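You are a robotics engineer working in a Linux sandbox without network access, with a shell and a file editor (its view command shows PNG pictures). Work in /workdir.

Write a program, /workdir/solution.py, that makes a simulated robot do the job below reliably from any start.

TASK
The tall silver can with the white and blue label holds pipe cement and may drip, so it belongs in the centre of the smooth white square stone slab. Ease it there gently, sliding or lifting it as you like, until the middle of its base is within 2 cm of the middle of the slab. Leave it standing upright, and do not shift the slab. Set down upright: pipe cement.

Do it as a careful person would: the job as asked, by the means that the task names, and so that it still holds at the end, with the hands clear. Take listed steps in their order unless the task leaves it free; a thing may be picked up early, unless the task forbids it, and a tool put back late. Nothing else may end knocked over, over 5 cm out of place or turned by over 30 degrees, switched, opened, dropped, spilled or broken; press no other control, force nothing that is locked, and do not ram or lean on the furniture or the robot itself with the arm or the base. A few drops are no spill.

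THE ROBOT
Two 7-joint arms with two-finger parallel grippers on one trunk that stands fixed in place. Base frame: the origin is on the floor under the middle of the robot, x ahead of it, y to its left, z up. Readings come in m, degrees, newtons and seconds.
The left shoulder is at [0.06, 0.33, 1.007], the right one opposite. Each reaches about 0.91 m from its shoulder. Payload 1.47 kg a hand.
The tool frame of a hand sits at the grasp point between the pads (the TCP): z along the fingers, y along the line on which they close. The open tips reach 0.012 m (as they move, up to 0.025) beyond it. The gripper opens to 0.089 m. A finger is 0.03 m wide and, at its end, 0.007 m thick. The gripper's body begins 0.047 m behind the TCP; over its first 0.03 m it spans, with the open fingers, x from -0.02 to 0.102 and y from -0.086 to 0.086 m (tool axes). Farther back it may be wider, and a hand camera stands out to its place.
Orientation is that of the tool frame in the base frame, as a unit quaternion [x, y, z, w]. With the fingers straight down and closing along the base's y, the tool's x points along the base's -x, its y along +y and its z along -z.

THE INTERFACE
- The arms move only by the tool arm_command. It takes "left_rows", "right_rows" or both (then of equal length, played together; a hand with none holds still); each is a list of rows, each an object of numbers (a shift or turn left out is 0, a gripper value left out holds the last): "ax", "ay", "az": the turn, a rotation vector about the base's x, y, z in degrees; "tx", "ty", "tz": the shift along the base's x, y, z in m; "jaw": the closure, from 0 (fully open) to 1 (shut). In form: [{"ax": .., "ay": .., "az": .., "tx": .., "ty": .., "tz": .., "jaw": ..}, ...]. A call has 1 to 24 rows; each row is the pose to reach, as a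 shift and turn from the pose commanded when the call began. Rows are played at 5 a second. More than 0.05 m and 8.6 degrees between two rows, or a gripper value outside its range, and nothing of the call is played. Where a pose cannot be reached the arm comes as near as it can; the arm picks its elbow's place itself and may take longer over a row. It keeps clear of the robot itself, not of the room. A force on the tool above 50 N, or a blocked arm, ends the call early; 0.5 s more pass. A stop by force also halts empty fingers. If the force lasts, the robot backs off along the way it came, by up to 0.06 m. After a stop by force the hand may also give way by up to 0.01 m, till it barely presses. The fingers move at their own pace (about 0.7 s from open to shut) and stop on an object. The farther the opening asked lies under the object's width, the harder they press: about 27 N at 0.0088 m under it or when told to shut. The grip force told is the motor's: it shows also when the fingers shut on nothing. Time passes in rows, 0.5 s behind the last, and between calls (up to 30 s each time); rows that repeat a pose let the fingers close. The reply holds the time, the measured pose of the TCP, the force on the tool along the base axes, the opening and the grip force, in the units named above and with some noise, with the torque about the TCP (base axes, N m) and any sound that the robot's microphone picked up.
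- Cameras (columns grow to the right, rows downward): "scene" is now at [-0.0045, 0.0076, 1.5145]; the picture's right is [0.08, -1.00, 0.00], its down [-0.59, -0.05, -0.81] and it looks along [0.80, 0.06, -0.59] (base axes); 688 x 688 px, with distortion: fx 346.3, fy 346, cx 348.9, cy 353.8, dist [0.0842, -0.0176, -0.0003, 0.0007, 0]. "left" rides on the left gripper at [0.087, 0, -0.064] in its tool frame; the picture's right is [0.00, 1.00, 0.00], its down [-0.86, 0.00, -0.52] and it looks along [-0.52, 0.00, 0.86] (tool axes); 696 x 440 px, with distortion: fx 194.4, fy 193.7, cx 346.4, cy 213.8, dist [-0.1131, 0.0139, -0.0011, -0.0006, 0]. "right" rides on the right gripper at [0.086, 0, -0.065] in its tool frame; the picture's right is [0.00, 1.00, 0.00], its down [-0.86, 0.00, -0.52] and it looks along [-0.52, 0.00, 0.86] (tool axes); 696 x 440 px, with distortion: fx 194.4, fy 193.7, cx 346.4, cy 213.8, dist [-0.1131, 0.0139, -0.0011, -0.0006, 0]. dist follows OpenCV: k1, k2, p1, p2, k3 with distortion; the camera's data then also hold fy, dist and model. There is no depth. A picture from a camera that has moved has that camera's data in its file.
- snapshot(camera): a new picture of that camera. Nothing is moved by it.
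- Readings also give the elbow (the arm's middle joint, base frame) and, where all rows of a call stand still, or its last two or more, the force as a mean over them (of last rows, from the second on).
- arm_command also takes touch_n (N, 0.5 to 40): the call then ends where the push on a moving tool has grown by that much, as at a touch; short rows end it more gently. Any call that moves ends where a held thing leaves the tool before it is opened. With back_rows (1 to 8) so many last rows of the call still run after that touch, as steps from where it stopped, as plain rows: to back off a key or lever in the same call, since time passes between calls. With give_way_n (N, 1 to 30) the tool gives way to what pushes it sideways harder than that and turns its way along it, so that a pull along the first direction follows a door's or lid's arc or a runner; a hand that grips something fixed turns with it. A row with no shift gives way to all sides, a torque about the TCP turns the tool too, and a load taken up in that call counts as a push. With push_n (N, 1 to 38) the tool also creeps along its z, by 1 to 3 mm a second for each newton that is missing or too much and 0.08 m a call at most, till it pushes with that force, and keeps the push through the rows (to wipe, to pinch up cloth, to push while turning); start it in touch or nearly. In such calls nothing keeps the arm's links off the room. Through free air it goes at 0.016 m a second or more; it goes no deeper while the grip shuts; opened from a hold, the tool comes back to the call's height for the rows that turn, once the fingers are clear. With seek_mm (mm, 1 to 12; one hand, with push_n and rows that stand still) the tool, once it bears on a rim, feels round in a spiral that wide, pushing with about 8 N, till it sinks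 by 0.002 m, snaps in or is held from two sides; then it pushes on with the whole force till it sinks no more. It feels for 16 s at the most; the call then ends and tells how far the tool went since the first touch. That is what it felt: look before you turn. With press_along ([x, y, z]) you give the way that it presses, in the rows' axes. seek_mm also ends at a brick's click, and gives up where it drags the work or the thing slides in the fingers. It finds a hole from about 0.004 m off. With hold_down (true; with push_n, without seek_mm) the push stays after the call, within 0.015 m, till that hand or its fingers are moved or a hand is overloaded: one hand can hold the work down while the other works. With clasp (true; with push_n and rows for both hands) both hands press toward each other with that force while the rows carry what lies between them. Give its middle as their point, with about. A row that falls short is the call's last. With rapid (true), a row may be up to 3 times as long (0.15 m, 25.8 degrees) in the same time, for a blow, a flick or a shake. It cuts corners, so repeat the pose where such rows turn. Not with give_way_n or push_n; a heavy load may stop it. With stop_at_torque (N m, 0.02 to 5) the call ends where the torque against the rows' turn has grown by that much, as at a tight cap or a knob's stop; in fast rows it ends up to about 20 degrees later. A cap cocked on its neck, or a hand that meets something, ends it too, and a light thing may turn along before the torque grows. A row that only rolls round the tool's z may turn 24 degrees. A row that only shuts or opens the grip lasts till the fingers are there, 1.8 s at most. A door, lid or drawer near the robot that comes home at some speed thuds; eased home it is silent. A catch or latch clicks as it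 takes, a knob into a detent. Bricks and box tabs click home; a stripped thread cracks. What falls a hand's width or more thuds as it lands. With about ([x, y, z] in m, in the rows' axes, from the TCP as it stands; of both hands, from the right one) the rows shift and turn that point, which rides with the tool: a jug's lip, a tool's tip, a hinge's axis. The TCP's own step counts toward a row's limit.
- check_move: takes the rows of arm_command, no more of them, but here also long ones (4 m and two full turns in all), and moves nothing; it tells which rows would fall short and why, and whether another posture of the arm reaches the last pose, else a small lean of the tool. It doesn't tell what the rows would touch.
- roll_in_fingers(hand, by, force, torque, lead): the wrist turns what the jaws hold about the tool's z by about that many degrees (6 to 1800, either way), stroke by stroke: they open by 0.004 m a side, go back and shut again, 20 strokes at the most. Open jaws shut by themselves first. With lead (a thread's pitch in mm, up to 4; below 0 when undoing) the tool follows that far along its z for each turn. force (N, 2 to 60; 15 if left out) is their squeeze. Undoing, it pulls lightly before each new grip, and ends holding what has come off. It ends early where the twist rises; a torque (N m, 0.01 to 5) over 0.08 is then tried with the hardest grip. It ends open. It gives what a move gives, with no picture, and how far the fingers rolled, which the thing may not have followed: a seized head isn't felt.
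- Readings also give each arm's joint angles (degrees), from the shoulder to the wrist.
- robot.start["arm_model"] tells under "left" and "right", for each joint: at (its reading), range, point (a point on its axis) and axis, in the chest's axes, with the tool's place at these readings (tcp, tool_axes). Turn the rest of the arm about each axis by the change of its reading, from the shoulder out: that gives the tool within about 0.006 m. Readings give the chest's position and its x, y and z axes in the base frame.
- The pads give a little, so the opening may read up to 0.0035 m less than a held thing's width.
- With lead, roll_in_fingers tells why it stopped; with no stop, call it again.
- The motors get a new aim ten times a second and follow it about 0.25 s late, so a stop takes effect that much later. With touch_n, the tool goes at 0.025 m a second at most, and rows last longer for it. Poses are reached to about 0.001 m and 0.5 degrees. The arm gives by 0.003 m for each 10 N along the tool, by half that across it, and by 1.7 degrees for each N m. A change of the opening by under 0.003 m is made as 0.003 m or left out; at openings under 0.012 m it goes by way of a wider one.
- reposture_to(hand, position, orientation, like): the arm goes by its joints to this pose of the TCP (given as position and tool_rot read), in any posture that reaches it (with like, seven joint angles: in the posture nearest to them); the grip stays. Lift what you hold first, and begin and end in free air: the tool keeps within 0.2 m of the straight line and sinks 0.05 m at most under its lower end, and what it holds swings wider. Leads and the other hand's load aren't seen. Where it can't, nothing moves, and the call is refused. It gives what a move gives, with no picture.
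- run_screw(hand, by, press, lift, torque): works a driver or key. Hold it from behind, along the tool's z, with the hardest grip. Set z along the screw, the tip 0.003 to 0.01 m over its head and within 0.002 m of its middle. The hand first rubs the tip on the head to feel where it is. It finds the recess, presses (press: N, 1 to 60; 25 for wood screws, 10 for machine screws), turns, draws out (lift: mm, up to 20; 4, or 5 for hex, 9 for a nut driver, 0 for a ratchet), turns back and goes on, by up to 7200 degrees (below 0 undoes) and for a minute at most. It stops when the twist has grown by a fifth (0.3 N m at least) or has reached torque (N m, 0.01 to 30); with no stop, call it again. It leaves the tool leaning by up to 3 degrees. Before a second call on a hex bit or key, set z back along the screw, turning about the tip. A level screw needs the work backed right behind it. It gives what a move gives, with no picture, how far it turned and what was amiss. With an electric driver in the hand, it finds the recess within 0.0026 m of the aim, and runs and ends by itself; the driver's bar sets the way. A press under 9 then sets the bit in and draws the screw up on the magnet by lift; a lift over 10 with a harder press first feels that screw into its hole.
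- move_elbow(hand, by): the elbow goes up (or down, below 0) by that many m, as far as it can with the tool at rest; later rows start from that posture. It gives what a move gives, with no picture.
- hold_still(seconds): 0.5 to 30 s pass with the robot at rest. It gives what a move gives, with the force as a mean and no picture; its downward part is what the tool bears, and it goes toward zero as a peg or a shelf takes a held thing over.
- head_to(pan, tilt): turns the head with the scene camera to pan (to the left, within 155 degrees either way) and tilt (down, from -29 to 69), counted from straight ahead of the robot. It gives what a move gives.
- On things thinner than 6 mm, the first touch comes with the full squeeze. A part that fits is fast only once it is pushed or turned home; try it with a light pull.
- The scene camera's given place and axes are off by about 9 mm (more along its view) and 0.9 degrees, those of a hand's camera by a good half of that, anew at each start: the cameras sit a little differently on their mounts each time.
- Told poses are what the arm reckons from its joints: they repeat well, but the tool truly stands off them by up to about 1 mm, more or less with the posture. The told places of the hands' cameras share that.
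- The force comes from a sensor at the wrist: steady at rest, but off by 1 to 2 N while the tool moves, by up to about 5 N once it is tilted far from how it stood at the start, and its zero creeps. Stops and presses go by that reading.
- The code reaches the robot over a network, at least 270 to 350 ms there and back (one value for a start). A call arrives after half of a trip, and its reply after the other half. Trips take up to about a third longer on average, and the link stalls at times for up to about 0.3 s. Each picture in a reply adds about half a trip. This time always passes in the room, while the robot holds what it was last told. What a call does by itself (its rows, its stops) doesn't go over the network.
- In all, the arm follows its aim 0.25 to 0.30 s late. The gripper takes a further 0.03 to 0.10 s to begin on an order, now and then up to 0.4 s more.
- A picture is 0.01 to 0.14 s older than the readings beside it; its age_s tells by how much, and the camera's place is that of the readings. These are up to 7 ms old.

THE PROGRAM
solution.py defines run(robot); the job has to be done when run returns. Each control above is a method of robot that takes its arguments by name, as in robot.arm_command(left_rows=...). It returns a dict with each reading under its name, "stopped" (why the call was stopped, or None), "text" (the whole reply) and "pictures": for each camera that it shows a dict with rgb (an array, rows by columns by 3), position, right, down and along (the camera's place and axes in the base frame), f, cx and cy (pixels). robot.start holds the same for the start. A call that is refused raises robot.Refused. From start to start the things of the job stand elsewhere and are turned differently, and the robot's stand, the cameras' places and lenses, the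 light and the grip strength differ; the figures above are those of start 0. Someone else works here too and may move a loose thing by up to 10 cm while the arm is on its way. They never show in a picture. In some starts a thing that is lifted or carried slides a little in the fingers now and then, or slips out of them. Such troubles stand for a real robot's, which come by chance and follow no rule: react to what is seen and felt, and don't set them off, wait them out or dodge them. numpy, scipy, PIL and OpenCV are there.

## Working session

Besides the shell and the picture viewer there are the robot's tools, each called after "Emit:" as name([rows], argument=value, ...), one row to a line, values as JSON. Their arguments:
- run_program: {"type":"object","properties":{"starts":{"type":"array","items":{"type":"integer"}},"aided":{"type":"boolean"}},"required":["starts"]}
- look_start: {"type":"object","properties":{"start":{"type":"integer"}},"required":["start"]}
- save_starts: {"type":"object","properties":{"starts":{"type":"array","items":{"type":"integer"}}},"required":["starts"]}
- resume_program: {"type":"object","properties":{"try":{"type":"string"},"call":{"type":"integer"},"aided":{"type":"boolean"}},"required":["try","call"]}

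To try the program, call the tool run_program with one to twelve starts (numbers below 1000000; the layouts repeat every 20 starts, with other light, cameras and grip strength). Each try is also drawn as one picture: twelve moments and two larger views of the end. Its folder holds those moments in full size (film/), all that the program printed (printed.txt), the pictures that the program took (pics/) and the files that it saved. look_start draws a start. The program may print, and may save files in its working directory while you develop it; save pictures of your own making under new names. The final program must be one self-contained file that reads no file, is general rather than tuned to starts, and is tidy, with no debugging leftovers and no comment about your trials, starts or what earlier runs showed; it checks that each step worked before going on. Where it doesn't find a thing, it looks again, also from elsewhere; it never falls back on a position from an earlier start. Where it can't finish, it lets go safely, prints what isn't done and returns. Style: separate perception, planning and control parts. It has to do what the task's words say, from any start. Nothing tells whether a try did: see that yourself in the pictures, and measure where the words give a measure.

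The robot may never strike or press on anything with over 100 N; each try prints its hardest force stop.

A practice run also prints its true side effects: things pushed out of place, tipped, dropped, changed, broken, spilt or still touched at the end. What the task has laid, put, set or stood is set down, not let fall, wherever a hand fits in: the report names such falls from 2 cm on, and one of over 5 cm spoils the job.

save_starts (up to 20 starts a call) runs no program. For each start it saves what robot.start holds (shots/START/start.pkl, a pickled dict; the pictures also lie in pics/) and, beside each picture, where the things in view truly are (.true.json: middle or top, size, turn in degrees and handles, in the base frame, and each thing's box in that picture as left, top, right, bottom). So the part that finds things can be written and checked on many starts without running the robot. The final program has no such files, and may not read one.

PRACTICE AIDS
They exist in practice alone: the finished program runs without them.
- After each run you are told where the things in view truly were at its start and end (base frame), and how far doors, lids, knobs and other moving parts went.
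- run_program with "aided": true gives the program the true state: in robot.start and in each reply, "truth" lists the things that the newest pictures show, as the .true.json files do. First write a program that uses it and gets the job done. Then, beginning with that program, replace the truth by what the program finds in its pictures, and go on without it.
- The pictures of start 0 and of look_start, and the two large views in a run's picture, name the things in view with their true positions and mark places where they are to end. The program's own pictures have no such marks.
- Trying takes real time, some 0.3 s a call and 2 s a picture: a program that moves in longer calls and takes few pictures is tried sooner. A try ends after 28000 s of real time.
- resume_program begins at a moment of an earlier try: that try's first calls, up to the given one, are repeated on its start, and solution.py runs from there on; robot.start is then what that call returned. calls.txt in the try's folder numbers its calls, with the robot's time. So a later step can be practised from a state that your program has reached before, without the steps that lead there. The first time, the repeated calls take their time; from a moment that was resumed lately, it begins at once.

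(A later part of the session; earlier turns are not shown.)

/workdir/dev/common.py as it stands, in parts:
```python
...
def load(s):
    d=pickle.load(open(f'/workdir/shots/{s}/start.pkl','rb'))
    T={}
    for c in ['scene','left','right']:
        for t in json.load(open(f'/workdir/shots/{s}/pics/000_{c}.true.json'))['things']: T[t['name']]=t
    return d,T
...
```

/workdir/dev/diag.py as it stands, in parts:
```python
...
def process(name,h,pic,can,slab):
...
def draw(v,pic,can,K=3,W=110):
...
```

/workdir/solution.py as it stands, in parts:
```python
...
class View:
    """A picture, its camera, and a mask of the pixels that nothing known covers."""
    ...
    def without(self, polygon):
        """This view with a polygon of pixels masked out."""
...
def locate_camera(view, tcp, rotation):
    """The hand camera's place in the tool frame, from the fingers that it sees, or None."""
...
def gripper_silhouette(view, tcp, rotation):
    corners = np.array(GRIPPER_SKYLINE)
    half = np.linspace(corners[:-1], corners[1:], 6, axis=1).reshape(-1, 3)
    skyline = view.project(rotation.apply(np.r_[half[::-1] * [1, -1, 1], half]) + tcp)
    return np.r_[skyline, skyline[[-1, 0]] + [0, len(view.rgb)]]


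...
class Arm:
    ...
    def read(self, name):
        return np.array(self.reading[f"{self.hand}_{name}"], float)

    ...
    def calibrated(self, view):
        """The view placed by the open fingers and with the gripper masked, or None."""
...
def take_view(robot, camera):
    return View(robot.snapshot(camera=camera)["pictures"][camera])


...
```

```bash
cd /workdir && cat -n solution.py
```

```text
     1	"""Stand the pipe cement can upright in the middle of the white stone slab.
     2	
     3	The head camera finds the can and the slab. One hand then measures both with its own
     4	camera, takes the can from the side, carries it just clear of the slab and sets it
     5	down by touch. It looks again afterwards and repeats until the can is in the middle.
     6	Lengths are in metres, forces in newtons and hand angles in degrees.
     7	"""
     8	from copy import copy
     9	from dataclasses import dataclass, replace
    10	
    11	import cv2
    12	import numpy as np
    13	from scipy.ndimage import map_coordinates
    14	from scipy.optimize import least_squares
    15	from scipy.spatial.transform import Rotation
    16	
    17	# The things of the job.
    18	CAN_RADIUS = 0.040
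    19	CAN_HEIGHT = 0.175
    20	BAND_LOW, BAND_HIGH = 0.070, 0.105      # the label's blue band, above the can's foot
    21	SLAB_HALF = 0.125
    22	BENCH_TOP = 0.860
    23	SLAB_TOP = BENCH_TOP + 0.012
    24	WORK_AREA = (0.35, -0.60), (1.00, 0.60)
    25	
    26	# The open gripper in its tool frame; the other finger is the mirror image in y.
    27	PAD_Y, TIP_Z, FINGER_HALF_WIDTH, FINGER_THICKNESS = 0.0445, 0.012, 0.015, 0.007
    28	GRIPPER_SKYLINE = ((0.037, 0.000, -0.047), (0.037, 0.023, -0.047), (-0.017, 0.042, -0.030),
    29	                   (-0.017, 0.043, 0.013), (0.017, 0.043, 0.013), (0.017, 0.055, 0.013),
    30	                   (0.022, 0.062, -0.018), (0.022, 0.080, -0.042), (0.022, 0.090, -0.080))
    31	
    32	
    33	class Unfinished(Exception):
    34	    """A step failed in a way that the job cannot go on from."""
    35	
    36	
    37	# --------------------------------------------------------------------------------------
    38	# Perception
    39	#
    40	# Each thing is found by a coarse search over its poses and then by fitting its outline
    41	# to the picture's edges. An outline is an array of short 3D segments that run
    42	# anticlockwise round the thing as the camera sees it.
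    43	# --------------------------------------------------------------------------------------
    44	
    45	@dataclass
    46	class Slab:
    47	    middle: np.ndarray
    48	    yaw: float
    49	
    50	    def bears(self, xy):
    51	        local = Rotation.from_euler("z", -self.yaw).apply([*(xy - self.middle), 0])
    52	        return np.abs(local).max() < SLAB_HALF
    53	
    54	
    55	@dataclass
    56	class Layout:
    57	    """Where the can's axis, its foot and the slab were last seen."""
    58	    can: np.ndarray
    59	    foot: float
    60	    slab: Slab
    61	
    62	    @property
    63	    def miss(self):
    64	        return np.linalg.norm(self.can - self.slab.middle)
    65	
    66	
    67	class View:
    68	    """A picture, its camera, and a mask of the pixels that nothing known covers."""
    69	
    70	    def __init__(self, picture):
    71	        self.rgb = cv2.GaussianBlur(np.asarray(picture["rgb"], np.float32), (0, 0), 0.6)
    72	        self.position = np.array(picture["position"], float)
    73	        self.axes = np.array([picture[key] for key in ("right", "down", "along")], float)
    74	        self.focal = np.array([picture["f"], picture.get("fy", picture["f"])])
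    75	        self.centre = np.array([picture["cx"], picture["cy"]])
    76	        self.distortion = np.array(picture.get("dist", np.zeros(5)), float)
    77	        self.clear = np.ones(self.rgb.shape[:2], np.float32)
    78	
    79	    def project(self, points):
    80	        local = (points - self.position) @ self.axes.T
    81	        x, y = np.moveaxis(local[..., :2] / np.maximum(local[..., 2:], 1e-3), -1, 0)
    82	        k1, k2, p1, p2, k3 = self.distortion
    83	        r2 = np.minimum(x * x + y * y, 4.5)     # the lens model folds back farther out
    84	        gain = 1 + r2 * (k1 + r2 * (k2 + r2 * k3))
    85	        u = x * gain + 2 * p1 * x * y + p2 * (r2 + 2 * x * x)
    86	        v = y * gain + 2 * p2 * x * y + p1 * (r2 + 2 * y * y)
    87	        return np.stack([u, v], -1) * self.focal + self.centre
    88	
    89	    def edges(self, outline):
    90	        """The pixel and the outward normal of each segment."""
    91	        ends = self.project(outline)
    92	        along = ends[..., 1, :] - ends[..., 0, :]
    93	        along /= np.linalg.norm(along, axis=-1, keepdims=True) + 1e-9
    94	        return ends.mean(-2), np.stack([-along[..., 1], along[..., 0]], -1)
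    95	
    96	    def pixels_per_metre(self, point):
    97	        return self.focal[0] / np.linalg.norm(point - self.position)
    98	
    99	    def without(self, polygon):
   100	        """This view with a polygon of pixels masked out."""
   101	        masked = copy(self)
   102	        masked.clear = self.clear.copy()
   103	        corners = [polygon.round().astype(np.int32)]
   104	        cv2.fillPoly(masked.clear, corners, 0)
   105	        cv2.polylines(masked.clear, corners, True, 0, 3)
   106	        return masked
   107	
   108	
   109	def sample(image, pixels):
   110	    return map_coordinates(image, [pixels[..., 1], pixels[..., 0]], order=1, cval=0.0)
   111	
   112	
   113	def grid(*ticks):
   114	    return np.stack(np.meshgrid(*ticks, indexing="ij"), -1).reshape(-1, len(ticks))
   115	
   116	
   117	def area_ticks(area, step):
   118	    return [np.arange(low, high, step) for low, high in zip(*area)]
   119	
   120	
   121	def area_round(xy, reach):
   122	    return xy - reach, xy + reach
   123	
   124	
   125	def segments(*polylines):
   126	    return np.concatenate([np.stack([line[:-1], line[1:]], 1) for line in polylines])
   127	
   128	
   129	def fit_outline(view, image, polarity, outline, guess, reach, stiffness=0.0):
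   130	    """Fit outline(parameters) to edges up to `reach` pixels away.
   131	
   132	    Polarity is 1 for a thing brighter than its ground and -1 for a darker one; stiffness
   133	    (pixels per unit) ties parameters to their guess. Returns the parameters, the segments
   134	    that lie on an edge and the segments that are in view.
   135	    """
   136	    parameters = np.array(guess, float)
   137	    for span in (max(reach, 2.5), max(reach / 2, 2.0), 2.0):
   138	        pixels, normals = view.edges(outline(parameters))
   139	        offsets = np.arange(-span, span + 0.1, 0.2)
   140	        lines = pixels[:, None] + offsets[:, None] * normals[:, None]
   141	        inside = sample(image, lines - normals[:, None])
   142	        outside = sample(image, lines + normals[:, None])
   143	        steps = polarity * (inside - outside)
   144	        best = np.arange(len(lines)), steps.argmax(1)
   145	        in_view = sample(view.clear, lines).min(1) > 0.99
   146	        found = (in_view & (steps[best] > 0.04 * (inside + outside)[best])
   147	                 & (np.abs(offsets[best[1]]) < span - 0.1))
   148	        if found.sum() < 8:
   149	            return parameters, np.zeros_like(found), in_view
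   150	
   151	        def misfit(trial):
   152	            at, outward = view.edges(outline(trial))
   153	            return ((at - lines[best]) * outward).sum(1)
   154	
   155	        parameters = least_squares(
   156	            lambda trial: np.r_[misfit(trial)[found], stiffness * (trial - guess)],
   157	            parameters, loss="cauchy", f_scale=0.6, x_scale="jac").x
   158	    return parameters, found & (np.abs(misfit(parameters)) < 1.2), in_view
   159	
   160	
   161	def finger_outline():
   162	    """The ends of both open fingers, in the tool frame."""
   163	    w, y, z, back = FINGER_HALF_WIDTH, PAD_Y, TIP_Z, PAD_Y + FINGER_THICKNESS
   164	    one = segments(np.linspace([-w, y, z - 0.028], [-w, y, z - 0.004], 11),
   165	                   np.linspace([0.004 - w, y, z], [w - 0.004, y, z], 11),
   166	                   np.linspace([w, y + 0.0025, z], [w, back - 0.001, z], 4),
   167	                   np.linspace([w, back, z - 0.002], [w, back, z - 0.010], 5))
   168	    return np.concatenate([one[:, ::-1], one * [1, -1, 1]])
   169	
   170	
   171	def locate_camera(view, tcp, rotation):
   172	    """The hand camera's place in the tool frame, from the fingers that it sees, or None."""
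   173	    fingers = rotation.apply(finger_outline().reshape(-1, 3)).reshape(-1, 2, 3) + tcp
   174	
   175	    def outline(shift):
   176	        return fingers - shift[..., None, None, :]
   177	
   178	    grey = view.rgb.mean(2)
   179	    across, along = np.linspace(-0.014, 0.014, 15), np.linspace(-0.021, 0.021, 15)
   180	    shifts = grid(across, across, along) @ view.axes
   181	    pixels, normals = view.edges(outline(shifts))
   182	    level = np.log(grey + 5)
   183	    contrast = sample(level, pixels + 2.5 * normals) - sample(level, pixels - 2.5 * normals)
   184	    guess = shifts[np.clip(contrast, -0.2, 0.6).mean(1).argmax()]
   185	    shift, on_edge, _ = fit_outline(view, grey, -1, outline, guess, 4)
   186	    if on_edge.reshape(2, -1).mean(1).min() < 0.7:
   187	        return None
   188	    return rotation.inv().apply(view.position + shift - tcp)
   189	
   190	
   191	def gripper_silhouette(view, tcp, rotation):
   192	    corners = np.array(GRIPPER_SKYLINE)
   193	    half = np.linspace(corners[:-1], corners[1:], 6, axis=1).reshape(-1, 3)
   194	    skyline = view.project(rotation.apply(np.r_[half[::-1] * [1, -1, 1], half]) + tcp)
   195	    return np.r_[skyline, skyline[[-1, 0]] + [0, len(view.rgb)]]
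   196	
   197	
   198	def can_silhouette(view, xy, foot):
   199	    angle, z = grid(np.linspace(0, 2 * np.pi, 24), [foot, foot + CAN_HEIGHT]).T
   200	    rims = np.c_[xy[0] + CAN_RADIUS * np.cos(angle), xy[1] + CAN_RADIUS * np.sin(angle), z]
   201	    return cv2.convexHull(view.project(rims).astype(np.float32))[:, 0]
   202	
   203	
   204	def can_surface(view, xy, across, z, radius=CAN_RADIUS):
   205	    """Points on the side that faces the camera; `across` is -1 and 1 at its outline."""
   206	    to_camera = view.position[:2] - xy
   207	    distance = np.maximum(np.linalg.norm(to_camera, axis=-1, keepdims=True), radius)
   208	    angle = (np.arctan2(to_camera[..., 1:], to_camera[..., :1])
   209	             + across * np.arccos(radius / distance))
   210	    return np.stack(np.broadcast_arrays(xy[..., :1] + radius * np.cos(angle),
   211	                                        xy[..., 1:] + radius * np.sin(angle), z), -1)
   212	
   213	
   214	def band_scores(view, places, foot):
   215	    """How well a can at each place explains an indigo band on a white label (0 to 1)."""
   216	    red, green, blue = np.moveaxis(np.log(view.rgb + 10), -1, 0)
   217	    indigo = blue - green - np.abs(green - red)     # about 0 for grey, less for other hues
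   218	
   219	    def look(across, height, radius=CAN_RADIUS):
   220	        pixels = view.project(can_surface(view, places, across, foot + height, radius))
   221	        return sample(indigo, pixels), sample(red, pixels)
   222	
   223	    columns, sides = np.linspace(-0.6, 0.6, 5), np.array([-1.0, 1.0])
   224	    votes = []
   225	    for edge, outward in ((BAND_LOW, -1), (BAND_HIGH, 1)):
   226	        within = edge - 0.007 * outward
   227	        band_hue, band_light = look(columns, within)
   228	        label_hue, label_light = look(columns, edge + 0.012 * outward)
   229	        votes.append(np.minimum.reduce([(band_hue - label_hue) / 0.2,
   230	                                        (label_light - band_light) / 0.6,
   231	                                        (label_hue + 0.25) / 0.1]))
   232	        inner_hue, _ = look(0.7 * sides, within)
   233	        outer_hue, _ = look(sides, within, 1.2 * CAN_RADIUS)
   234	        votes.append(np.minimum(inner_hue, inner_hue - outer_hue) / 0.2)
   235	    return np.clip(np.concatenate(votes, 1), 0, 1).mean(1)
   236	
   237	
   238	def find_can(view, area, foot):
   239	    """The axis of the upright can within the area, or None."""
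   240	    places = grid(*area_ticks(area, 0.004))
   241	    scores = band_scores(view, places, foot)
   242	    if scores.max() < 0.5:
   243	        return None
   244	    guess = places[scores > scores.max() - 0.03]
   245	    guess = guess[np.linalg.norm(guess - places[scores.argmax()], axis=1) < 0.02].mean(0)
   246	    arc = np.linspace(-0.85, 0.85, 21)
   247	    rise = foot + np.linspace(BAND_LOW + 0.003, BAND_HIGH - 0.003, 9)
   248	
   249	    def outline(xy):
   250	        return segments(can_surface(view, xy, arc, foot + BAND_LOW),
   251	                        can_surface(view, xy, 1.0, rise),
   252	                        can_surface(view, xy, -arc, foot + BAND_HIGH),
   253	                        can_surface(view, xy, -1.0, rise[::-1]))
   254	
   255	    reach = 0.006 * view.pixels_per_metre([*guess, foot + BAND_LOW])
   256	    xy, on_edge, _ = fit_outline(view, view.rgb[..., 0], -1, outline, guess, reach)
   257	    return xy if on_edge.mean() > 0.5 else None
   258	
   259	
   260	def lid_is_at(view, xy, foot):
   261	    """Whether the can's plain grey lid fills the place where it is expected."""
   262	    angle, radius = grid(np.linspace(0, 2 * np.pi, 24, endpoint=False), [0.012, 0.027]).T
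   263	    pixels = view.project(np.c_[xy[0] + radius * np.cos(angle), xy[1] + radius * np.sin(angle),
   264	                                np.full(len(angle), foot + CAN_HEIGHT)])
   265	    colours = np.log([sample(view.rgb[..., k], pixels) + 10 for k in range(3)])
   266	    usual = np.median(colours, axis=1, keepdims=True)
   267	    return np.ptp(usual) < 0.25 and (np.abs(colours - usual).max(0) < 0.15).mean() > 0.92
   268	
   269	
   270	def slab_sides(view, pose, along, outset=0.0):
   271	    """Points along the four sides of the slab's silhouette, for poses (x, y, yaw)."""
   272	    angle = pose[..., 2:] + np.arange(4) * np.pi / 2
   273	    normal = np.stack([np.cos(angle), np.sin(angle)], -1)
   274	    tangent = np.stack([-np.sin(angle), np.cos(angle)], -1)
   275	    middle = pose[..., None, :2] + (SLAB_HALF + outset) * normal
   276	    faces_camera = ((view.position[:2] - middle) * normal).sum(-1) > 0
   277	    xy = middle[..., None, :] + SLAB_HALF * along[:, None] * tangent[..., None, :]
   278	    z = np.where(faces_camera, BENCH_TOP, SLAB_TOP)[..., None]
   279	    return np.stack(np.broadcast_arrays(xy[..., 0], xy[..., 1], z), -1)
   280	
   281	
   282	def whiteness(view, can):
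   283	    """How near each pixel comes to the white of the can's label (0 to 1)."""
   284	    across = np.linspace(-0.6, 0.6, 9)
   285	    label = view.project(can_surface(view, can, across, SLAB_TOP + BAND_LOW - 0.025))
   286	    red, blue = (np.log((image + 10) / (np.median(sample(image, label)) + 10))
   287	                 for image in (view.rgb[..., 0], view.rgb[..., 2]))
   288	    return np.clip(np.minimum((0.38 - red + blue) / 0.12, (blue + 0.7) / 0.2), 0, 1)
   289	
   290	
   291	def slab_guesses(view, white, area, count):
   292	    """The most likely distinct poses of a white square on the bench."""
< truncated lines 294-342 >
...)
   342	    if slab is None:
   343	        return None
   344	    if slab.bears(can):
   345	        return Layout(can, SLAB_TOP, slab)
   346	    can = find_can(view, area_round(can, 0.04), BENCH_TOP)
   347	    return None if can is None else Layout(can, BENCH_TOP, slab)
   348	
   349	
   350	# --------------------------------------------------------------------------------------
   351	# Planning
   352	# --------------------------------------------------------------------------------------
   353	
   354	SIDES = {"left": 1, "right": -1}
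   355	SHOULDER_X, SHOULDER_Y = 0.06, 0.33
   356	EASY_REACH = 0.68           # from the shoulder, the arm neither folded nor stretched
   357	GRIP_PITCH = 15.0           # keeps the wrist well above the bench
   358	GRIP_HEIGHT = 0.145         # above the can's foot, so that it hangs straight
   359	GRIP_GAP = 0.006            # the TCP stays this short of the axis, the palm off the lid
   360	STANDOFF = 0.10             # from the axis, with the fingertips well clear of the can
   361	CLEARANCE = 0.010           # between the carried can and the slab
   362	CARRY_STEP = 0.025          # the load is felt after each such step
   363	
   364	
   365	@dataclass
   366	class Pose:
   367	    """A TCP position with the fingers' heading and downward pitch; the jaws close level."""
   368	    position: np.ndarray
   369	    heading: float
   370	    pitch: float
   371	
   372	    @property
   373	    def ahead(self):
   374	        return np.array([np.cos(np.radians(self.heading)), np.sin(np.radians(self.heading))])
   375	
   376	    @property
   377	    def rotation(self):
   378	        return Rotation.from_euler("ZYZ", [self.heading, 90 + self.pitch, 180], degrees=True)
   379	
   380	    def moved(self, ahead=0.0, up=0.0):
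   381	        return replace(self, position=self.position + [*(ahead * self.ahead), up])
   382	
   383	    def way_to(self, other, step, turn_step=np.inf):
   384	        """Evenly spaced poses from here (left out) to the other one."""
   385	        start, end = (np.r_[p.position, p.heading, p.pitch] for p in (self, other))
   386	        change = end - start
   387	        count = max(np.linalg.norm(change[:3]) / step, np.linalg.norm(change[3:]) / turn_step, 1)
   388	        return [Pose(row[:3], *row[3:])
   389	                for row in np.linspace(start, end, int(np.ceil(count)) + 1)[1:]]
   390	
   391	
   392	def shoulder(hand):
   393	    return np.array([SHOULDER_X, SIDES[hand] * SHOULDER_Y])
   394	
   395	
   396	def parked(hand):
   397	    """Fingers down, high and to the side, out of the head camera's way."""
   398	    return Pose(np.array([0.33, SIDES[hand] * 0.37, 1.22]), -SIDES[hand] * 180.0, 90.0)
   399	
   400	
   401	def overhead(pose):
   402	    """A pose above this one, from which the hand is free to swing round."""
   403	    return Pose(np.r_[pose.position[:2], 1.20], pose.heading, 40.0)
   404	
   405	
   406	class Plan:
   407	    """The poses in which one hand, pointing away from its shoulder, moves the can."""
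   408	
   409	    def __init__(self, hand, layout):
   410	        away = layout.can - shoulder(hand)
   411	        self.axis = Pose(np.r_[layout.can, layout.foot + GRIP_HEIGHT],
   412	                         np.degrees(np.arctan2(away[1], away[0])), GRIP_PITCH)
   413	        to_middle = layout.slab.middle - layout.can
   414	        self.grip = self.before_can(GRIP_GAP)
   415	        self.lifted = self.grip.moved(up=SLAB_TOP - layout.foot + CLEARANCE)
   416	        self.over_goal = replace(self.lifted, position=self.lifted.position + [*to_middle, 0])
   417	        self.lookout = self.axis.moved(ahead=min(to_middle @ self.axis.ahead, 0) - 0.14, up=0.095)
   418	        self.strain = max(abs(np.linalg.norm(xy - shoulder(hand)) - EASY_REACH)
   419	                          for xy in (layout.can, layout.slab.middle))
   420	
   421	    def before_can(self, gap):
   422	        return self.axis.moved(ahead=-gap)
   423	
   424	    @property
   425	    def route(self):
   426	        return [self.lookout, self.before_can(STANDOFF), self.grip, self.over_goal,
   427	                self.over_goal.moved(ahead=GRIP_GAP - STANDOFF, up=-CLEARANCE)]
   428	
   429	
   430	# --------------------------------------------------------------------------------------
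   431	# Control
   432	# --------------------------------------------------------------------------------------
   433	
   434	ROW_TIME, MAX_ROWS, TURN_STEP = 0.2, 24, 7.5
   435	FREE_SPEED, NEAR_SPEED, CARRY_SPEED, LIFT_SPEED = 0.15, 0.05, 0.025, 0.0125
   436	TOUCH_FORCE = 3.5
   437	MIN_LOAD = 2.5              # with less than this on the hand, the can is not hanging in it
   438	GOAL_TOLERANCE = 0.010      # half of what is allowed, the rest is for errors of measurement
   439	MAX_ROUNDS = 12
   440	HEAD_VIEWS = ((0, 42), (25, 42), (-25, 42))
   441	
   442	
   443	class Arm:
   444	    """One arm with its gripper and camera, and its latest readings."""
   445	
   446	    def __init__(self, robot, hand):
   447	        self.robot, self.hand, self.reading = robot, hand, robot.start
   448	        self.camera_place = None
   449	        self.calibrated(View(robot.start["pictures"][hand]))
   450	
   451	    def read(self, name):
   452	        return np.array(self.reading[f"{self.hand}_{name}"], float)
   453	
   454	    @property
   455	    def rotation(self):
   456	        return Rotation.from_quat(self.read("tool_rot"))
   457	
   458	    @property
   459	    def pose(self):
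   460	        x, y, z = self.rotation.as_matrix().T
   461	        lowest = -180 - SIDES[self.hand] * 90       # headings follow the wrist's free turn
   462	        heading = (np.degrees(np.arctan2(y[0], -y[1])) - lowest) % 360 + lowest
   463	        return Pose(self.read("position"), heading, np.degrees(np.arctan2(-z[2], x[2])))
   464	
   465	    @property
   466	    def upward_force(self):
   467	        return self.read("wrist_force")[2]
   468	
   469	    def rows(self, poses):
   470	        tcp, back = self.read("position"), self.rotation.inv()
   471	        values = [np.r_[pose.position - tcp, (pose.rotation * back).as_rotvec(degrees=True)]
   472	                  for pose in poses]
   473	        return [dict(zip(("tx", "ty", "tz", "ax", "ay", "az"), row.tolist())) for row in values]
   474	
   475	    def command(self, rows, **options):
   476	        self.reading = self.robot.arm_command(**{f"{self.hand}_rows": rows}, **options)
   477	        return self.reading["stopped"] is None
   478	
   479	    def reaches(self, route):
   480	        way = [self.pose]
   481	        for pose in route:
   482	            way += way[-1].way_to(pose, 0.3, 30.0)
   483	        reply = self.robot.check_move(**{f"{self.hand}_rows": self.rows(way[1:])})
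   484	        return "every row is in reach" in reply["text"]
   485	
   486	    def try_move(self, target, speed, **options):
   487	        """Go straight to the target; tells whether the hand got there unhindered."""
   488	        way = self.pose.way_to(target, speed * ROW_TIME, TURN_STEP)
   489	        for first in range(0, len(way), MAX_ROWS):
   490	            if not self.command(self.rows(way[first:first + MAX_ROWS]), **options):
   491	                return False
   492	        return np.linalg.norm(self.read("position") - target.position) < 0.008
   493	
   494	    def move(self, target, speed=FREE_SPEED):
   495	        if not self.try_move(target, speed):
   496	            reason = self.reading["stopped"] or "it fell short"
   497	            raise Unfinished(f"the {self.hand} arm did not get through free air ({reason})")
   498	
   499	    def feel_to(self, target, speed=CARRY_SPEED, force=TOUCH_FORCE):
   500	        return self.try_move(target, speed, touch_n=force)
   501	
   502	    def set_jaw(self, closure):
   503	        self.command([{"jaw": closure}] * 3)
   504	        return float(self.read("opening"))
   505	
   506	    def park(self):
   507	        if self.pose.pitch < 30:
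   508	            self.move(overhead(self.pose))
   509	        self.move(parked(self.hand))
   510	
   511	    def calibrated(self, view):
   512	        """The view placed by the open fingers and with the gripper masked, or None."""
   513	        tcp, rotation = self.read("position"), self.rotation
   514	        place = locate_camera(view, tcp, rotation)
   515	        if place is not None:
   516	            self.camera_place = place
   517	        if self.camera_place is None:
   518	            return None
   519	        view.position = tcp + rotation.apply(self.camera_place)
   520	        return view.without(gripper_silhouette(view, tcp, rotation))
   521	
   522	    def look(self):
   523	        self.reading = self.robot.hold_still(seconds=0.5)
   524	        return self.calibrated(take_view(self.robot, self.hand))
   525	
   526	
   527	def take_view(robot, camera):
   528	    return View(robot.snapshot(camera=camera)["pictures"][camera])
   529	
   530	
   531	def survey(robot, arms):
   532	    """Find the layout with the head camera, turning the head if need be."""
   533	    for arm in arms:
   534	        arm.park()
   535	    for head in (None, *HEAD_VIEWS):
   536	        if head is not None:
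   537	            robot.head_to(pan=head[0], tilt=head[1])
   538	        layout = find_layout(take_view(robot, "scene"), WORK_AREA)
   539	        if layout is not None:
   540	            return layout
   541	    raise Unfinished("the head camera finds no upright can by the slab")
   542	
   543	
   544	def bring_arm(arms, layout):
   545	    """Bring the arm that reaches the job most easily over the bench."""
   546	    plans = {arm: Plan(arm.hand, layout) for arm in arms}
   547	    for arm in sorted(arms, key=lambda arm: plans[arm].strain):
   548	        entry = overhead(plans[arm].lookout)
   549	        if arm.reaches([entry, *plans[arm].route]):
   550	            arm.move(entry)
   551	            return arm
   552	    raise Unfinished("neither arm reaches both the can and the slab's middle")
   553	
   554	
   555	def measure(arm, layout):
   556	    """The layout as the hand camera sees it now, from one of two places, or None."""
   557	    lookout = Plan(arm.hand, layout).lookout
   558	    for pose in (lookout, lookout.moved(up=0.06)):
   559	        arm.move(pose)
   560	        view = arm.look()
   561	        seen = view and find_layout(view, area_round(layout.can, 0.2))
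   562	        if seen:
   563	            return seen
   564	    return None
   565	
   566	
   567	def close_in(arm, layout):
   568	    """Bring the open fingers round the can, aiming anew on the way.
   569	
   570	    Returns the plan for the can as last seen, or None if it has moved or was touched.
   571	    """
   572	    for gap, leeway in ((STANDOFF, 0.015), (0.06, 0.005)):
   573	        if not arm.feel_to(Plan(arm.hand, layout).before_can(gap)):
   574	            return None
   575	        can = find_can(arm.look(), area_round(layout.can, 0.04), layout.foot)
   576	        if can is None or np.linalg.norm(can - layout.can) > leeway:
   577	            return None
   578	        layout = replace(layout, can=can)
   579	    plan = Plan(arm.hand, layout)
   580	    if arm.feel_to(plan.grip) and lid_is_at(arm.look(), layout.can, layout.foot):
   581	        return plan
   582	    return None
   583	
   584	
   585	def carry(arm, plan):
   586	    """Grip the can and take it toward the goal for as long as it hangs in the fingers.
   587	
   588	    However that ends, the can is set down and the fingers are opened.
   589	    """
   590	    unloaded = arm.upward_force
   591	
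   592	    def load():
   593	        return unloaded - arm.upward_force
   594	
   595	    try:
   596	        if abs(arm.set_jaw(1.0) - 2 * CAN_RADIUS) > 0.005:
   597	            print("The fingers did not close on the can.")
   598	            return
   599	        free = arm.try_move(plan.lifted, LIFT_SPEED)
   600	        for pose in plan.lifted.way_to(plan.over_goal, CARRY_STEP):
   601	            if not free or load() < MIN_LOAD:
   602	                print("The can no longer hangs free in the fingers; taking it anew.")
   603	                return
   604	            free = arm.feel_to(pose)
   605	    finally:
   606	        lowest = plan.grip.position[2] - 0.005
   607	        for _ in range(3):
   608	            if load() < MIN_LOAD:
   609	                break
   610	            below = arm.pose.moved(up=lowest - arm.pose.position[2])
   611	            arm.feel_to(below, LIFT_SPEED, max(0.7 * load(), 2.0))
   612	        arm.set_jaw(0.0)
   613	
   614	
   615	def shift_can(arm, layout):
   616	    """Have one go at the job and draw back; returns the layout that is now expected."""
   617	    plan = None
   618	    try:
   619	        plan = close_in(arm, layout)
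   620	        if plan is None:
   621	            print("The can is not where it was seen; looking again.")
   622	        else:
   623	            carry(arm, plan)
   624	    finally:
   625	        here = arm.pose
   626	        can = here.moved(ahead=GRIP_GAP).position[:2] if plan else layout.can
   627	        gap = (can - here.position[:2]) @ here.ahead
   628	        arm.move(here.moved(ahead=min(gap - STANDOFF, 0)), NEAR_SPEED)
   629	    return Layout(can, SLAB_TOP if layout.slab.bears(can) else BENCH_TOP, layout.slab)
   630	
   631	
   632	def centre_can(robot):
   633	    """Move the can until it is seen upright in the middle; returns how far off it is."""
   634	    arms = [Arm(robot, hand) for hand in SIDES]
   635	    arm = expected = None
   636	    for rounds_left in reversed(range(MAX_ROUNDS)):
   637	        if expected is None:
   638	            expected = survey(robot, arms)
   639	            arm = bring_arm(arms, expected)
   640	        seen = measure(arm, expected)
   641	        if seen is None:
   642	            expected = None
   643	        elif seen.miss < GOAL_TOLERANCE:
   644	            return seen.miss
   645	        elif rounds_left == 0:
   646	            raise Unfinished(f"the can still stands {seen.miss * 1000:.0f} mm from the middle")
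   647	        elif not arm.reaches(Plan(arm.hand, seen).route):
   648	            expected = None
   649	        elif np.linalg.norm(seen.can - expected.can) > 0.04:
   650	            expected = seen     # it has been moved: look from the proper place first
   651	        else:
   652	            expected = shift_can(arm, seen)
   653	    raise Unfinished("the hand camera does not find the can and the slab")
   654	
   655	
   656	def run(robot):
   657	    try:
   658	        miss = centre_can(robot)
   659	    except (Unfinished, robot.Refused) as reason:
   660	        print(f"Not done: the can is not known to be in the slab's middle, as {reason}.")
   661	    else:
   662	        print(f"Done: the can stands upright {miss * 1000:.0f} mm from the slab's middle.")
```

```bash
cd /workdir && ls . dev runs && cat dev/diag.py && cat dev/common.py
```

```text
.:
dev
pics
runs
shots
solution.py
start0

dev:
aided.py
c1.py
col.py
common.py
diag.py
f1.py
f2.py
ik.py
logs.py
per.py
sheet.py
t1.py

runs:
002_start0
003_start1
003_start14
003_start15
003_start3
003_start5
003_start7
003_start8
003_start9
import sys,glob,time; sys.path.insert(0,'/workdir')
from common import *
import solution as S, cv2
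from scipy.spatial.transform import Rotation
from PIL import Image
np.set_printoptions(precision=1,suppress=True,linewidth=200)
REC=[]
_f=S.fit_outline
def fit(view,image,pol,outline,guess,reach,**k):
    r=_f(view,image,pol,outline,guess,reach,**k); REC.append((view,outline,guess,r)); return r
S.fit_outline=fit
_b=S.band_scores
SC=[]
def bs(v,p,f):
    r=_b(v,p,f); far=np.linalg.norm(p-p[r.argmax()],axis=1)>.06; SC.append((r.max(),r[far].max() if far.any() else 0)); return r
S.band_scores=bs
def cases():
    for s in range(20):
        d,T=load(s); yield f's{s}','scene',d['pictures']['scene'],np.array(T['pipe cement can']['centre'][:2]),np.array(T['quartz sample']['centre'][:2])
    for f in sorted(glob.glob('../runs/003*/log.pkl')):
        log=pickle.load(open(f,'rb')); T={x['name']:x for x in log[0][2]['truth']}
        can=np.array(T['pipe cement can']['centre'][:2]); slab=np.array(T['quartz sample']['centre'][:2])
        end=[x for t,c,r in log if t=='end' for x in r['truth'] if x['name']=='pipe cement can'][0]['centre'][:2]
        for t,h,r in log:
            if t in('around','lifted','over','back') or (h=='scene' and t!='clear'): continue
            yield f[17:-8]+t,h,r['pictures'][h],np.array(end) if t in('back','end') else can,slab
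mount=None
def process(name,h,pic,can,slab):
    global mount
    REC.clear(); SC.clear(); v=S.View(pic); txt=name
    if h!='scene':
        p,M=toolpose(pic); R=Rotation.from_matrix(M); m=S.locate_camera(v,p,R)
        txt+=f' fing{REC[0][3][1].reshape(2,-1).mean(1)*100}'
        if m is not None or mount is None: mount=m
        v.position=p+R.apply(mount); v=v.without(S.gripper_silhouette(v,p,R))
    n=len(REC)
    L=S.find_layout(v,S.WORK_AREA if h=='scene' else S.area_round(can+.0013,.15))
    txt+=f' band {SC[0][0]:.2f}/{SC[0][1]:.2f} '+' '.join(f'{r[1].sum()}/{r[2].sum()}' for *_,r in REC[n:])
    txt+=' NONE' if L is None else f" can{(L.can-can)*1000} slab{(L.slab.middle-slab)*1000}"+('' if L.foot==S.SLAB_TOP else ' OFF SLAB')
    return txt,L,v
def draw(v,pic,can,K=3,W=110):
    im=cv2.resize(pic['rgb'],None,fx=K,fy=K,interpolation=cv2.INTER_CUBIC)
    m=cv2.resize(REC[-1][0].clear if REC else v.clear,None,fx=K,fy=K); im=(im*(0.65+0.35*m[...,None])).astype(np.uint8)
    for view,outline,guess,(par,ok,seen) in REC:
        px,_=view.edges(outline(par))
        for q,o,s in zip(px,ok,seen):
            if s: cv2.circle(im,tuple(int(x) for x in ((q+.5)*K-.5).round()),2,(0,255,0) if o else (255,0,0),-1)
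    c=(v.project(np.r_[can,.93])*K).astype(int)
    return cv2.getRectSubPix(im,(2*W*K,2*W*K*3//4),(float(c[0]),float(c[1])))
if __name__=='__main__':
    want=sys.argv[1:]; ims=[]
    for c in cases():
        if want and c[0] not in want and not (c[0].endswith('hover')): continue
        txt,L,v=process(*c)
        if not want or c[0] in want: print(txt)
        if c[0] in want: ims.append(draw(v,c[2],c[3]) if c[1]=='scene' else draw(v,c[2],c[3],2,165))
    if ims:
        if len(ims)%2: ims.append(ims[0]*0)
        Image.fromarray(np.vstack([np.hstack(ims[k:k+2]) for k in range(0,len(ims),2)])).save('/tmp/a.png')
import pickle,json,numpy as np
def load(s):
    d=pickle.load(open(f'/workdir/shots/{s}/start.pkl','rb'))
    T={}
    for c in ['scene','left','right']:
        for t in json.load(open(f'/workdir/shots/{s}/pics/000_{c}.true.json'))['things']: T[t['name']]=t
    return d,T
def toolpose(pic):
    A=np.array([pic[k] for k in('right','down','along')],float)
    N=np.array([[0,1,0],[-.8562,0,-.5166],[-.5166,0,.8562]])
    U,_,V=np.linalg.svd(A.T@N)
    return pic['position']+np.array([0,.0403,.1001])@A, U@V
```

```bash
cd /workdir && sed -n 290,348p solution.py
```

```text
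def slab_guesses(view, white, area, count):
    """The most likely distinct poses of a white square on the bench."""
    poses = grid(*area_ticks(area, 0.012), np.radians(np.arange(0, 90, 6)))
    along = np.linspace(-0.85, 0.85, 9)
    inner = view.project(slab_sides(view, poses, along, -0.014))
    outer = view.project(slab_sides(view, poses, along, 0.012))
    inside, outside = sample(white, inner), sample(white, outer)
    votes = inside * (1 - outside) * sample(view.clear, outer) - (1 - inside)
    scores = (votes * sample(view.clear, inner)).sum((1, 2))
    for _ in range(count):
        best = poses[scores.argmax()]
        yield best
        scores[np.linalg.norm(poses[:, :2] - best[:2], axis=1) < 0.02] = -np.inf


def has_white_face(view, white, pose):
    ticks = np.linspace(-0.85, 0.85, 11) * SLAB_HALF
    face = Rotation.from_euler("z", pose[2]).apply(grid(ticks, ticks, [SLAB_TOP]))
    pixels = view.project(face + [*pose[:2], 0])
    pixels = pixels[sample(view.clear, pixels) > 0.99]
    return len(pixels) >= 20 and sample(white, pixels).mean() > 0.8


def find_slab(view, can):
    """The slab under or near the can, if two adjoining sides of it show, or None."""
    white = whiteness(view, can)
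    view = view.without(can_silhouette(view, can, SLAB_TOP))
    along = np.linspace(-0.94, 0.94, 25)

    def outline(fit):       # its last figure takes up the camera's error in range
        return segments(*slab_sides(view, fit[:3], along, fit[3]))

    best, best_score = None, 0
    for guess in slab_guesses(view, white, area_round(can, 0.24), 3):
        reach = 0.016 * view.pixels_per_metre([*guess[:2], SLAB_TOP])
        fit, on_edge, in_view = fit_outline(view, view.rgb[..., 2], 1, outline, np.r_[guess, 0],
                                            reach, stiffness=np.array([0, 0, 0, 300]))
        per_direction = on_edge.reshape(2, 2, -1).sum((0, 2))
        score = on_edge.sum() - 2.5 * (in_view & ~on_edge).sum()
        if (score > best_score and per_direction.min() >= 8 and abs(fit[3]) < 0.008
                and has_white_face(view, white, fit[:3])):
            best, best_score = Slab(fit[:2], fit[2]), score
    return best


def find_layout(view, area):
    """The can within the area and the slab by it, or None."""
    can = find_can(view, area, SLAB_TOP)
    if can is None:
        return None
    slab = find_slab(view, can)
    if slab is None:
        return None
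    if slab.bears(can):
        return Layout(can, SLAB_TOP, slab)
    can = find_can(view, area_round(can, 0.04), BENCH_TOP)
    return None if can is None else Layout(can, BENCH_TOP, slab)
```

```bash
cd /workdir && python3 - <<'E'
s=open('solution.py').read()
s=s.replace('''        self.camera_place = None
        self.calibrated(View(robot.start["pictures"][hand]))
''','''        self.camera_place = None
        self.calibrate(View(robot.start["pictures"][hand]))
''')
s=s.replace('''    def calibrated(self, view):
        """The view placed by the open fingers and with the gripper masked, or None."""
        tcp, rotation = self.read("position"), self.rotation
        place = locate_camera(view, tcp, rotation)
        if place is not None:
            self.camera_place = place
        if self.camera_place is None:
            return None
        view.position = tcp + rotation.apply(self.camera_place)
        return view.without(gripper_silhouette(view, tcp, rotation))

    def look(self):
        self.reading = self.robot.hold_still(seconds=0.5)
        return self.calibrated(take_view(self.robot, self.hand))
''','''    def calibrate(self, view):
        place = locate_camera(view, self.read("position"), self.rotation)
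        if place is not None:
            self.camera_place = place

    def look(self, fingers_clear=False):
        """The hand camera's view with the gripper masked; None while its place is unknown."""
        self.reading = self.robot.hold_still(seconds=0.5)
        view = take_view(self.robot, self.hand)
        if fingers_clear:
            self.calibrate(view)
        if self.camera_place is None:
            return None
        tcp, rotation = self.read("position"), self.rotation
        view.position = tcp + rotation.apply(self.camera_place)
        return view.without(gripper_silhouette(view, tcp, rotation))
''')
s=s.replace('''        view = arm.look()
        seen = view and''','''        view = arm.look(fingers_clear=True)
        seen = view and''')
open('solution.py','w').write(s)
E
python3 -c "import solution"
```

```text
(no output)
```

Emit:
run_program(starts=[0,7,8])

```text
start 0: the program ran to its end; ended at 263 s after 143 calls; force stops 0; side effects: none; picture: runs/004_start0/film.png
truly, at the start (base frame, m): pipe cement can middle [0.627, 0.092, 0.959], turned 88.0 degrees; quartz sample middle [0.684, 0.015, 0.866], turned 88.0 degrees
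truly, at the end (base frame, m): pipe cement can middle [0.627, 0.092, 0.959], turned 88.0 degrees; quartz sample middle [0.684, 0.015, 0.866], turned 88.0 degrees; laser level switch middle [0.87, -0.109, 0.975], turned to -25.0 degrees (shut -25.0, open 25.0); laser level middle [0.87, -0.092, 0.91], turned 0.0 degrees
truly, parts that move: laser level switch turns from -25 (shut) to 25 (open) degrees: -25 at the start, -25 to -25 on the way, -25 at the end
Not done: the can is not known to be in the slab's middle, as the hand camera does not find the can and the slab.

start 7: the program ran to its end; ended at 7 s after 5 calls; force stops 0; side effects: none; picture: runs/004_start7/film.png
truly, at the start (base frame, m): pipe cement can middle [0.72, 0.332, 0.959], turned -14.0 degrees; quartz sample middle [0.633, 0.292, 0.866], turned -14.0 degrees
truly, at the end (base frame, m): pipe cement can middle [0.72, 0.332, 0.959], turned -14.0 degrees; quartz sample middle [0.633, 0.292, 0.866], turned -14.0 degrees
Not done: the can is not known to be in the slab's middle, as neither arm reaches both the can and the slab's middle.

start 8: the program ran to its end; ended at 127 s after 70 calls; force stops 0; side effects: none; picture: runs/004_start8/film.png
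truly, at the start (base frame, m): pipe cement can middle [0.796, 0.059, 0.959], turned -26.0 degrees; quartz sample middle [0.702, 0.038, 0.866], turned -26.0 degrees
truly, at the end (base frame, m): pipe cement can middle [0.702, 0.037, 0.959], turned -28.0 degrees; quartz sample middle [0.702, 0.038, 0.866], turned -26.0 degrees
The can no longer hangs free in the fingers; taking it anew.
The can no longer hangs free in the fingers; taking it anew.
Done: the can stands upright 1 mm from the slab's middle.
```

```bash
cd /workdir && head -40 runs/004_start0/calls.txt | cut -c1-260; ls runs/004_start0 runs/004_start0/pics | head -40; cat runs/004_start7/calls.txt | cut -c1-400
```

```text
1 2.5 s arm_command
2 5.2 s arm_command
3 5.5 s snapshot
4 6.5 s check_move
5 11.8 s arm_command
6 13.4 s arm_command
7 14.7 s hold_still
8 15.1 s snapshot
9 17.1 s arm_command
10 18.4 s hold_still
11 18.7 s snapshot
12 20.4 s arm_command
13 22.0 s arm_command
14 27.1 s arm_command
15 27.3 s snapshot
16 28.3 s check_move
17 33.5 s arm_command
18 35.3 s arm_command
19 36.6 s hold_still
20 36.9 s snapshot
21 39.0 s arm_command
22 40.5 s hold_still
23 40.8 s snapshot
24 42.5 s arm_command
25 44.1 s arm_command
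26 49.3 s arm_command
27 49.6 s snapshot
28 50.6 s check_move
29 55.7 s arm_command
30 57.4 s arm_command
31 58.6 s hold_still
32 58.9 s snapshot
33 61.0 s arm_command
34 62.3 s hold_still
35 62.6 s snapshot
36 65.0 s arm_command
37 66.7 s arm_command
38 71.9 s arm_command
39 72.2 s snapshot
40 73.2 s check_move
runs/004_start0:
calls.txt
film
film.png
pics
printed.txt
solution.py

runs/004_start0/pics:
000_left.json
000_left.png
000_right.json
000_right.png
000_scene.json
000_scene.png
004_scene.json
004_scene.png
010_right.json
010_right.png
014_right.json
014_right.png
019_scene.json
019_scene.png
025_right.json
025_right.png
029_right.json
029_right.png
035_scene.json
035_scene.png
041_right.json
041_right.png
045_right.json
045_right.png
051_scene.json
051_scene.png
057_right.json
057_right.png
061_right.json
061_right.png
066_scene.json
1 2.0 s arm_command
2 5.8 s arm_command
3 6.1 s snapshot
4 7.0 s check_move
5 7.3 s check_move
```

View /workdir/runs/004_start0/film.png

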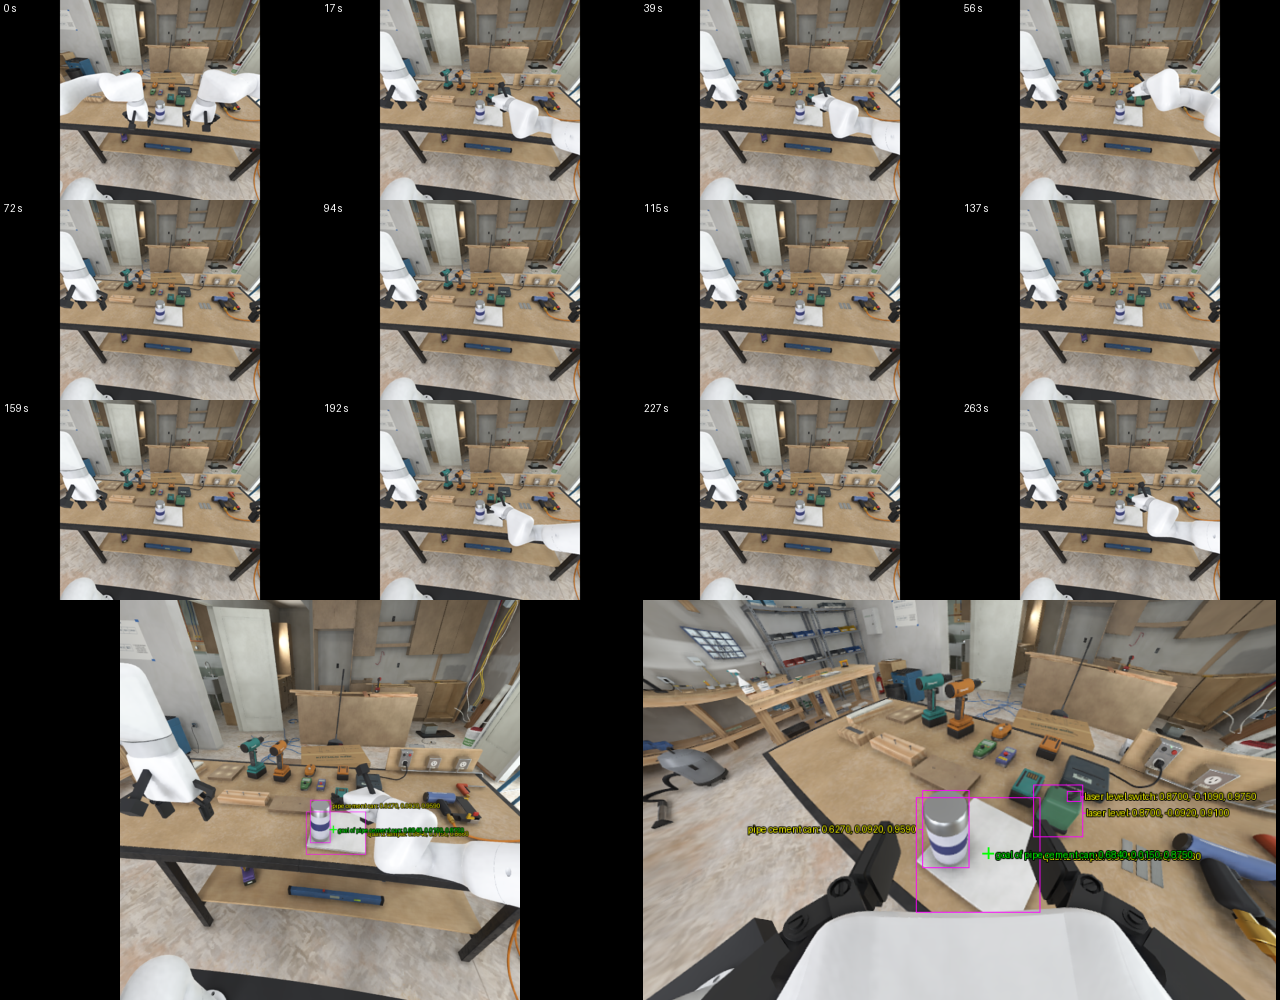

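```bash
cd /workdir/dev && cat ../runs/004_start0/pics/010_right.json; cat > rp.py <<'E'
"""replay perception on a run's pictures: python3 rp.py run [pic...]"""
import sys,glob,json,os
from diag import *
def loadpic(f):
    j=json.load(open(f[:-4]+'.json')); j['rgb']=np.array(Image.open(f).convert('RGB')); 
    for k in('position','right','down','along'): j[k]=np.array(j[k],float)
    return j
if __name__=='__main__':
    run=sys.argv[1]; can=np.array(eval(sys.argv[2])); slab=np.array(eval(sys.argv[3])); want=sys.argv[4:]; ims=[]
    for f in sorted(glob.glob(f'../runs/{run}/pics/*.png')):
        n=os.path.basename(f)[:-4]
        if want and n[:3] not in want: continue
        pic=loadpic(f); h=n[4:]
        try: txt,L,v=process(n,h,pic,can,slab)
        except Exception as e: print(n,'exc',e); continue
        print(txt)
        if want: ims.append(draw(v,pic,can) if h=='scene' else draw(v,pic,can,2,165))
    if ims:
        if len(ims)%2: ims.append(ims[0]*0)
        Image.fromarray(np.vstack([np.hstack(ims[k:k+2]) for k in range(0,len(ims),2)])).save('/tmp/a.png')
E
python3 rp.py 004_start0 0.627,0.092 0.684,0.015 004 010 014 019
```

```text
{"position": [0.4923, -0.0311, 1.2122], "right": [0.5671, -0.8237, 0.0017], "down": [-0.5948, -0.4109, -0.6909], "along": [0.5697, 0.3908, -0.723], "f": 194.4, "cx": 346.4, "cy": 213.8, "fy": 193.7, "dist": [-0.1131, 0.0139, -0.0011, -0.0006, 0], "model": "radial", "age_s": 0.087}004_scene band 0.99/0.28 54/56 65/68 65/68 0/96 can[ 12.5 -21.3] slab[ 13.9 -21.6]
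010_right fing[100.   77.8] band 0.91/0.26 53/56 33/33 33/33 29/61 NONE
014_right fing[96.3 81.5] band 0.88/0.23 49/56 30/30 30/30 17/26 NONE
019_scene band 0.99/0.28 54/56 66/69 65/68 0/96 can[ 12.5 -21.3] slab[ 13.8 -21.6]
```

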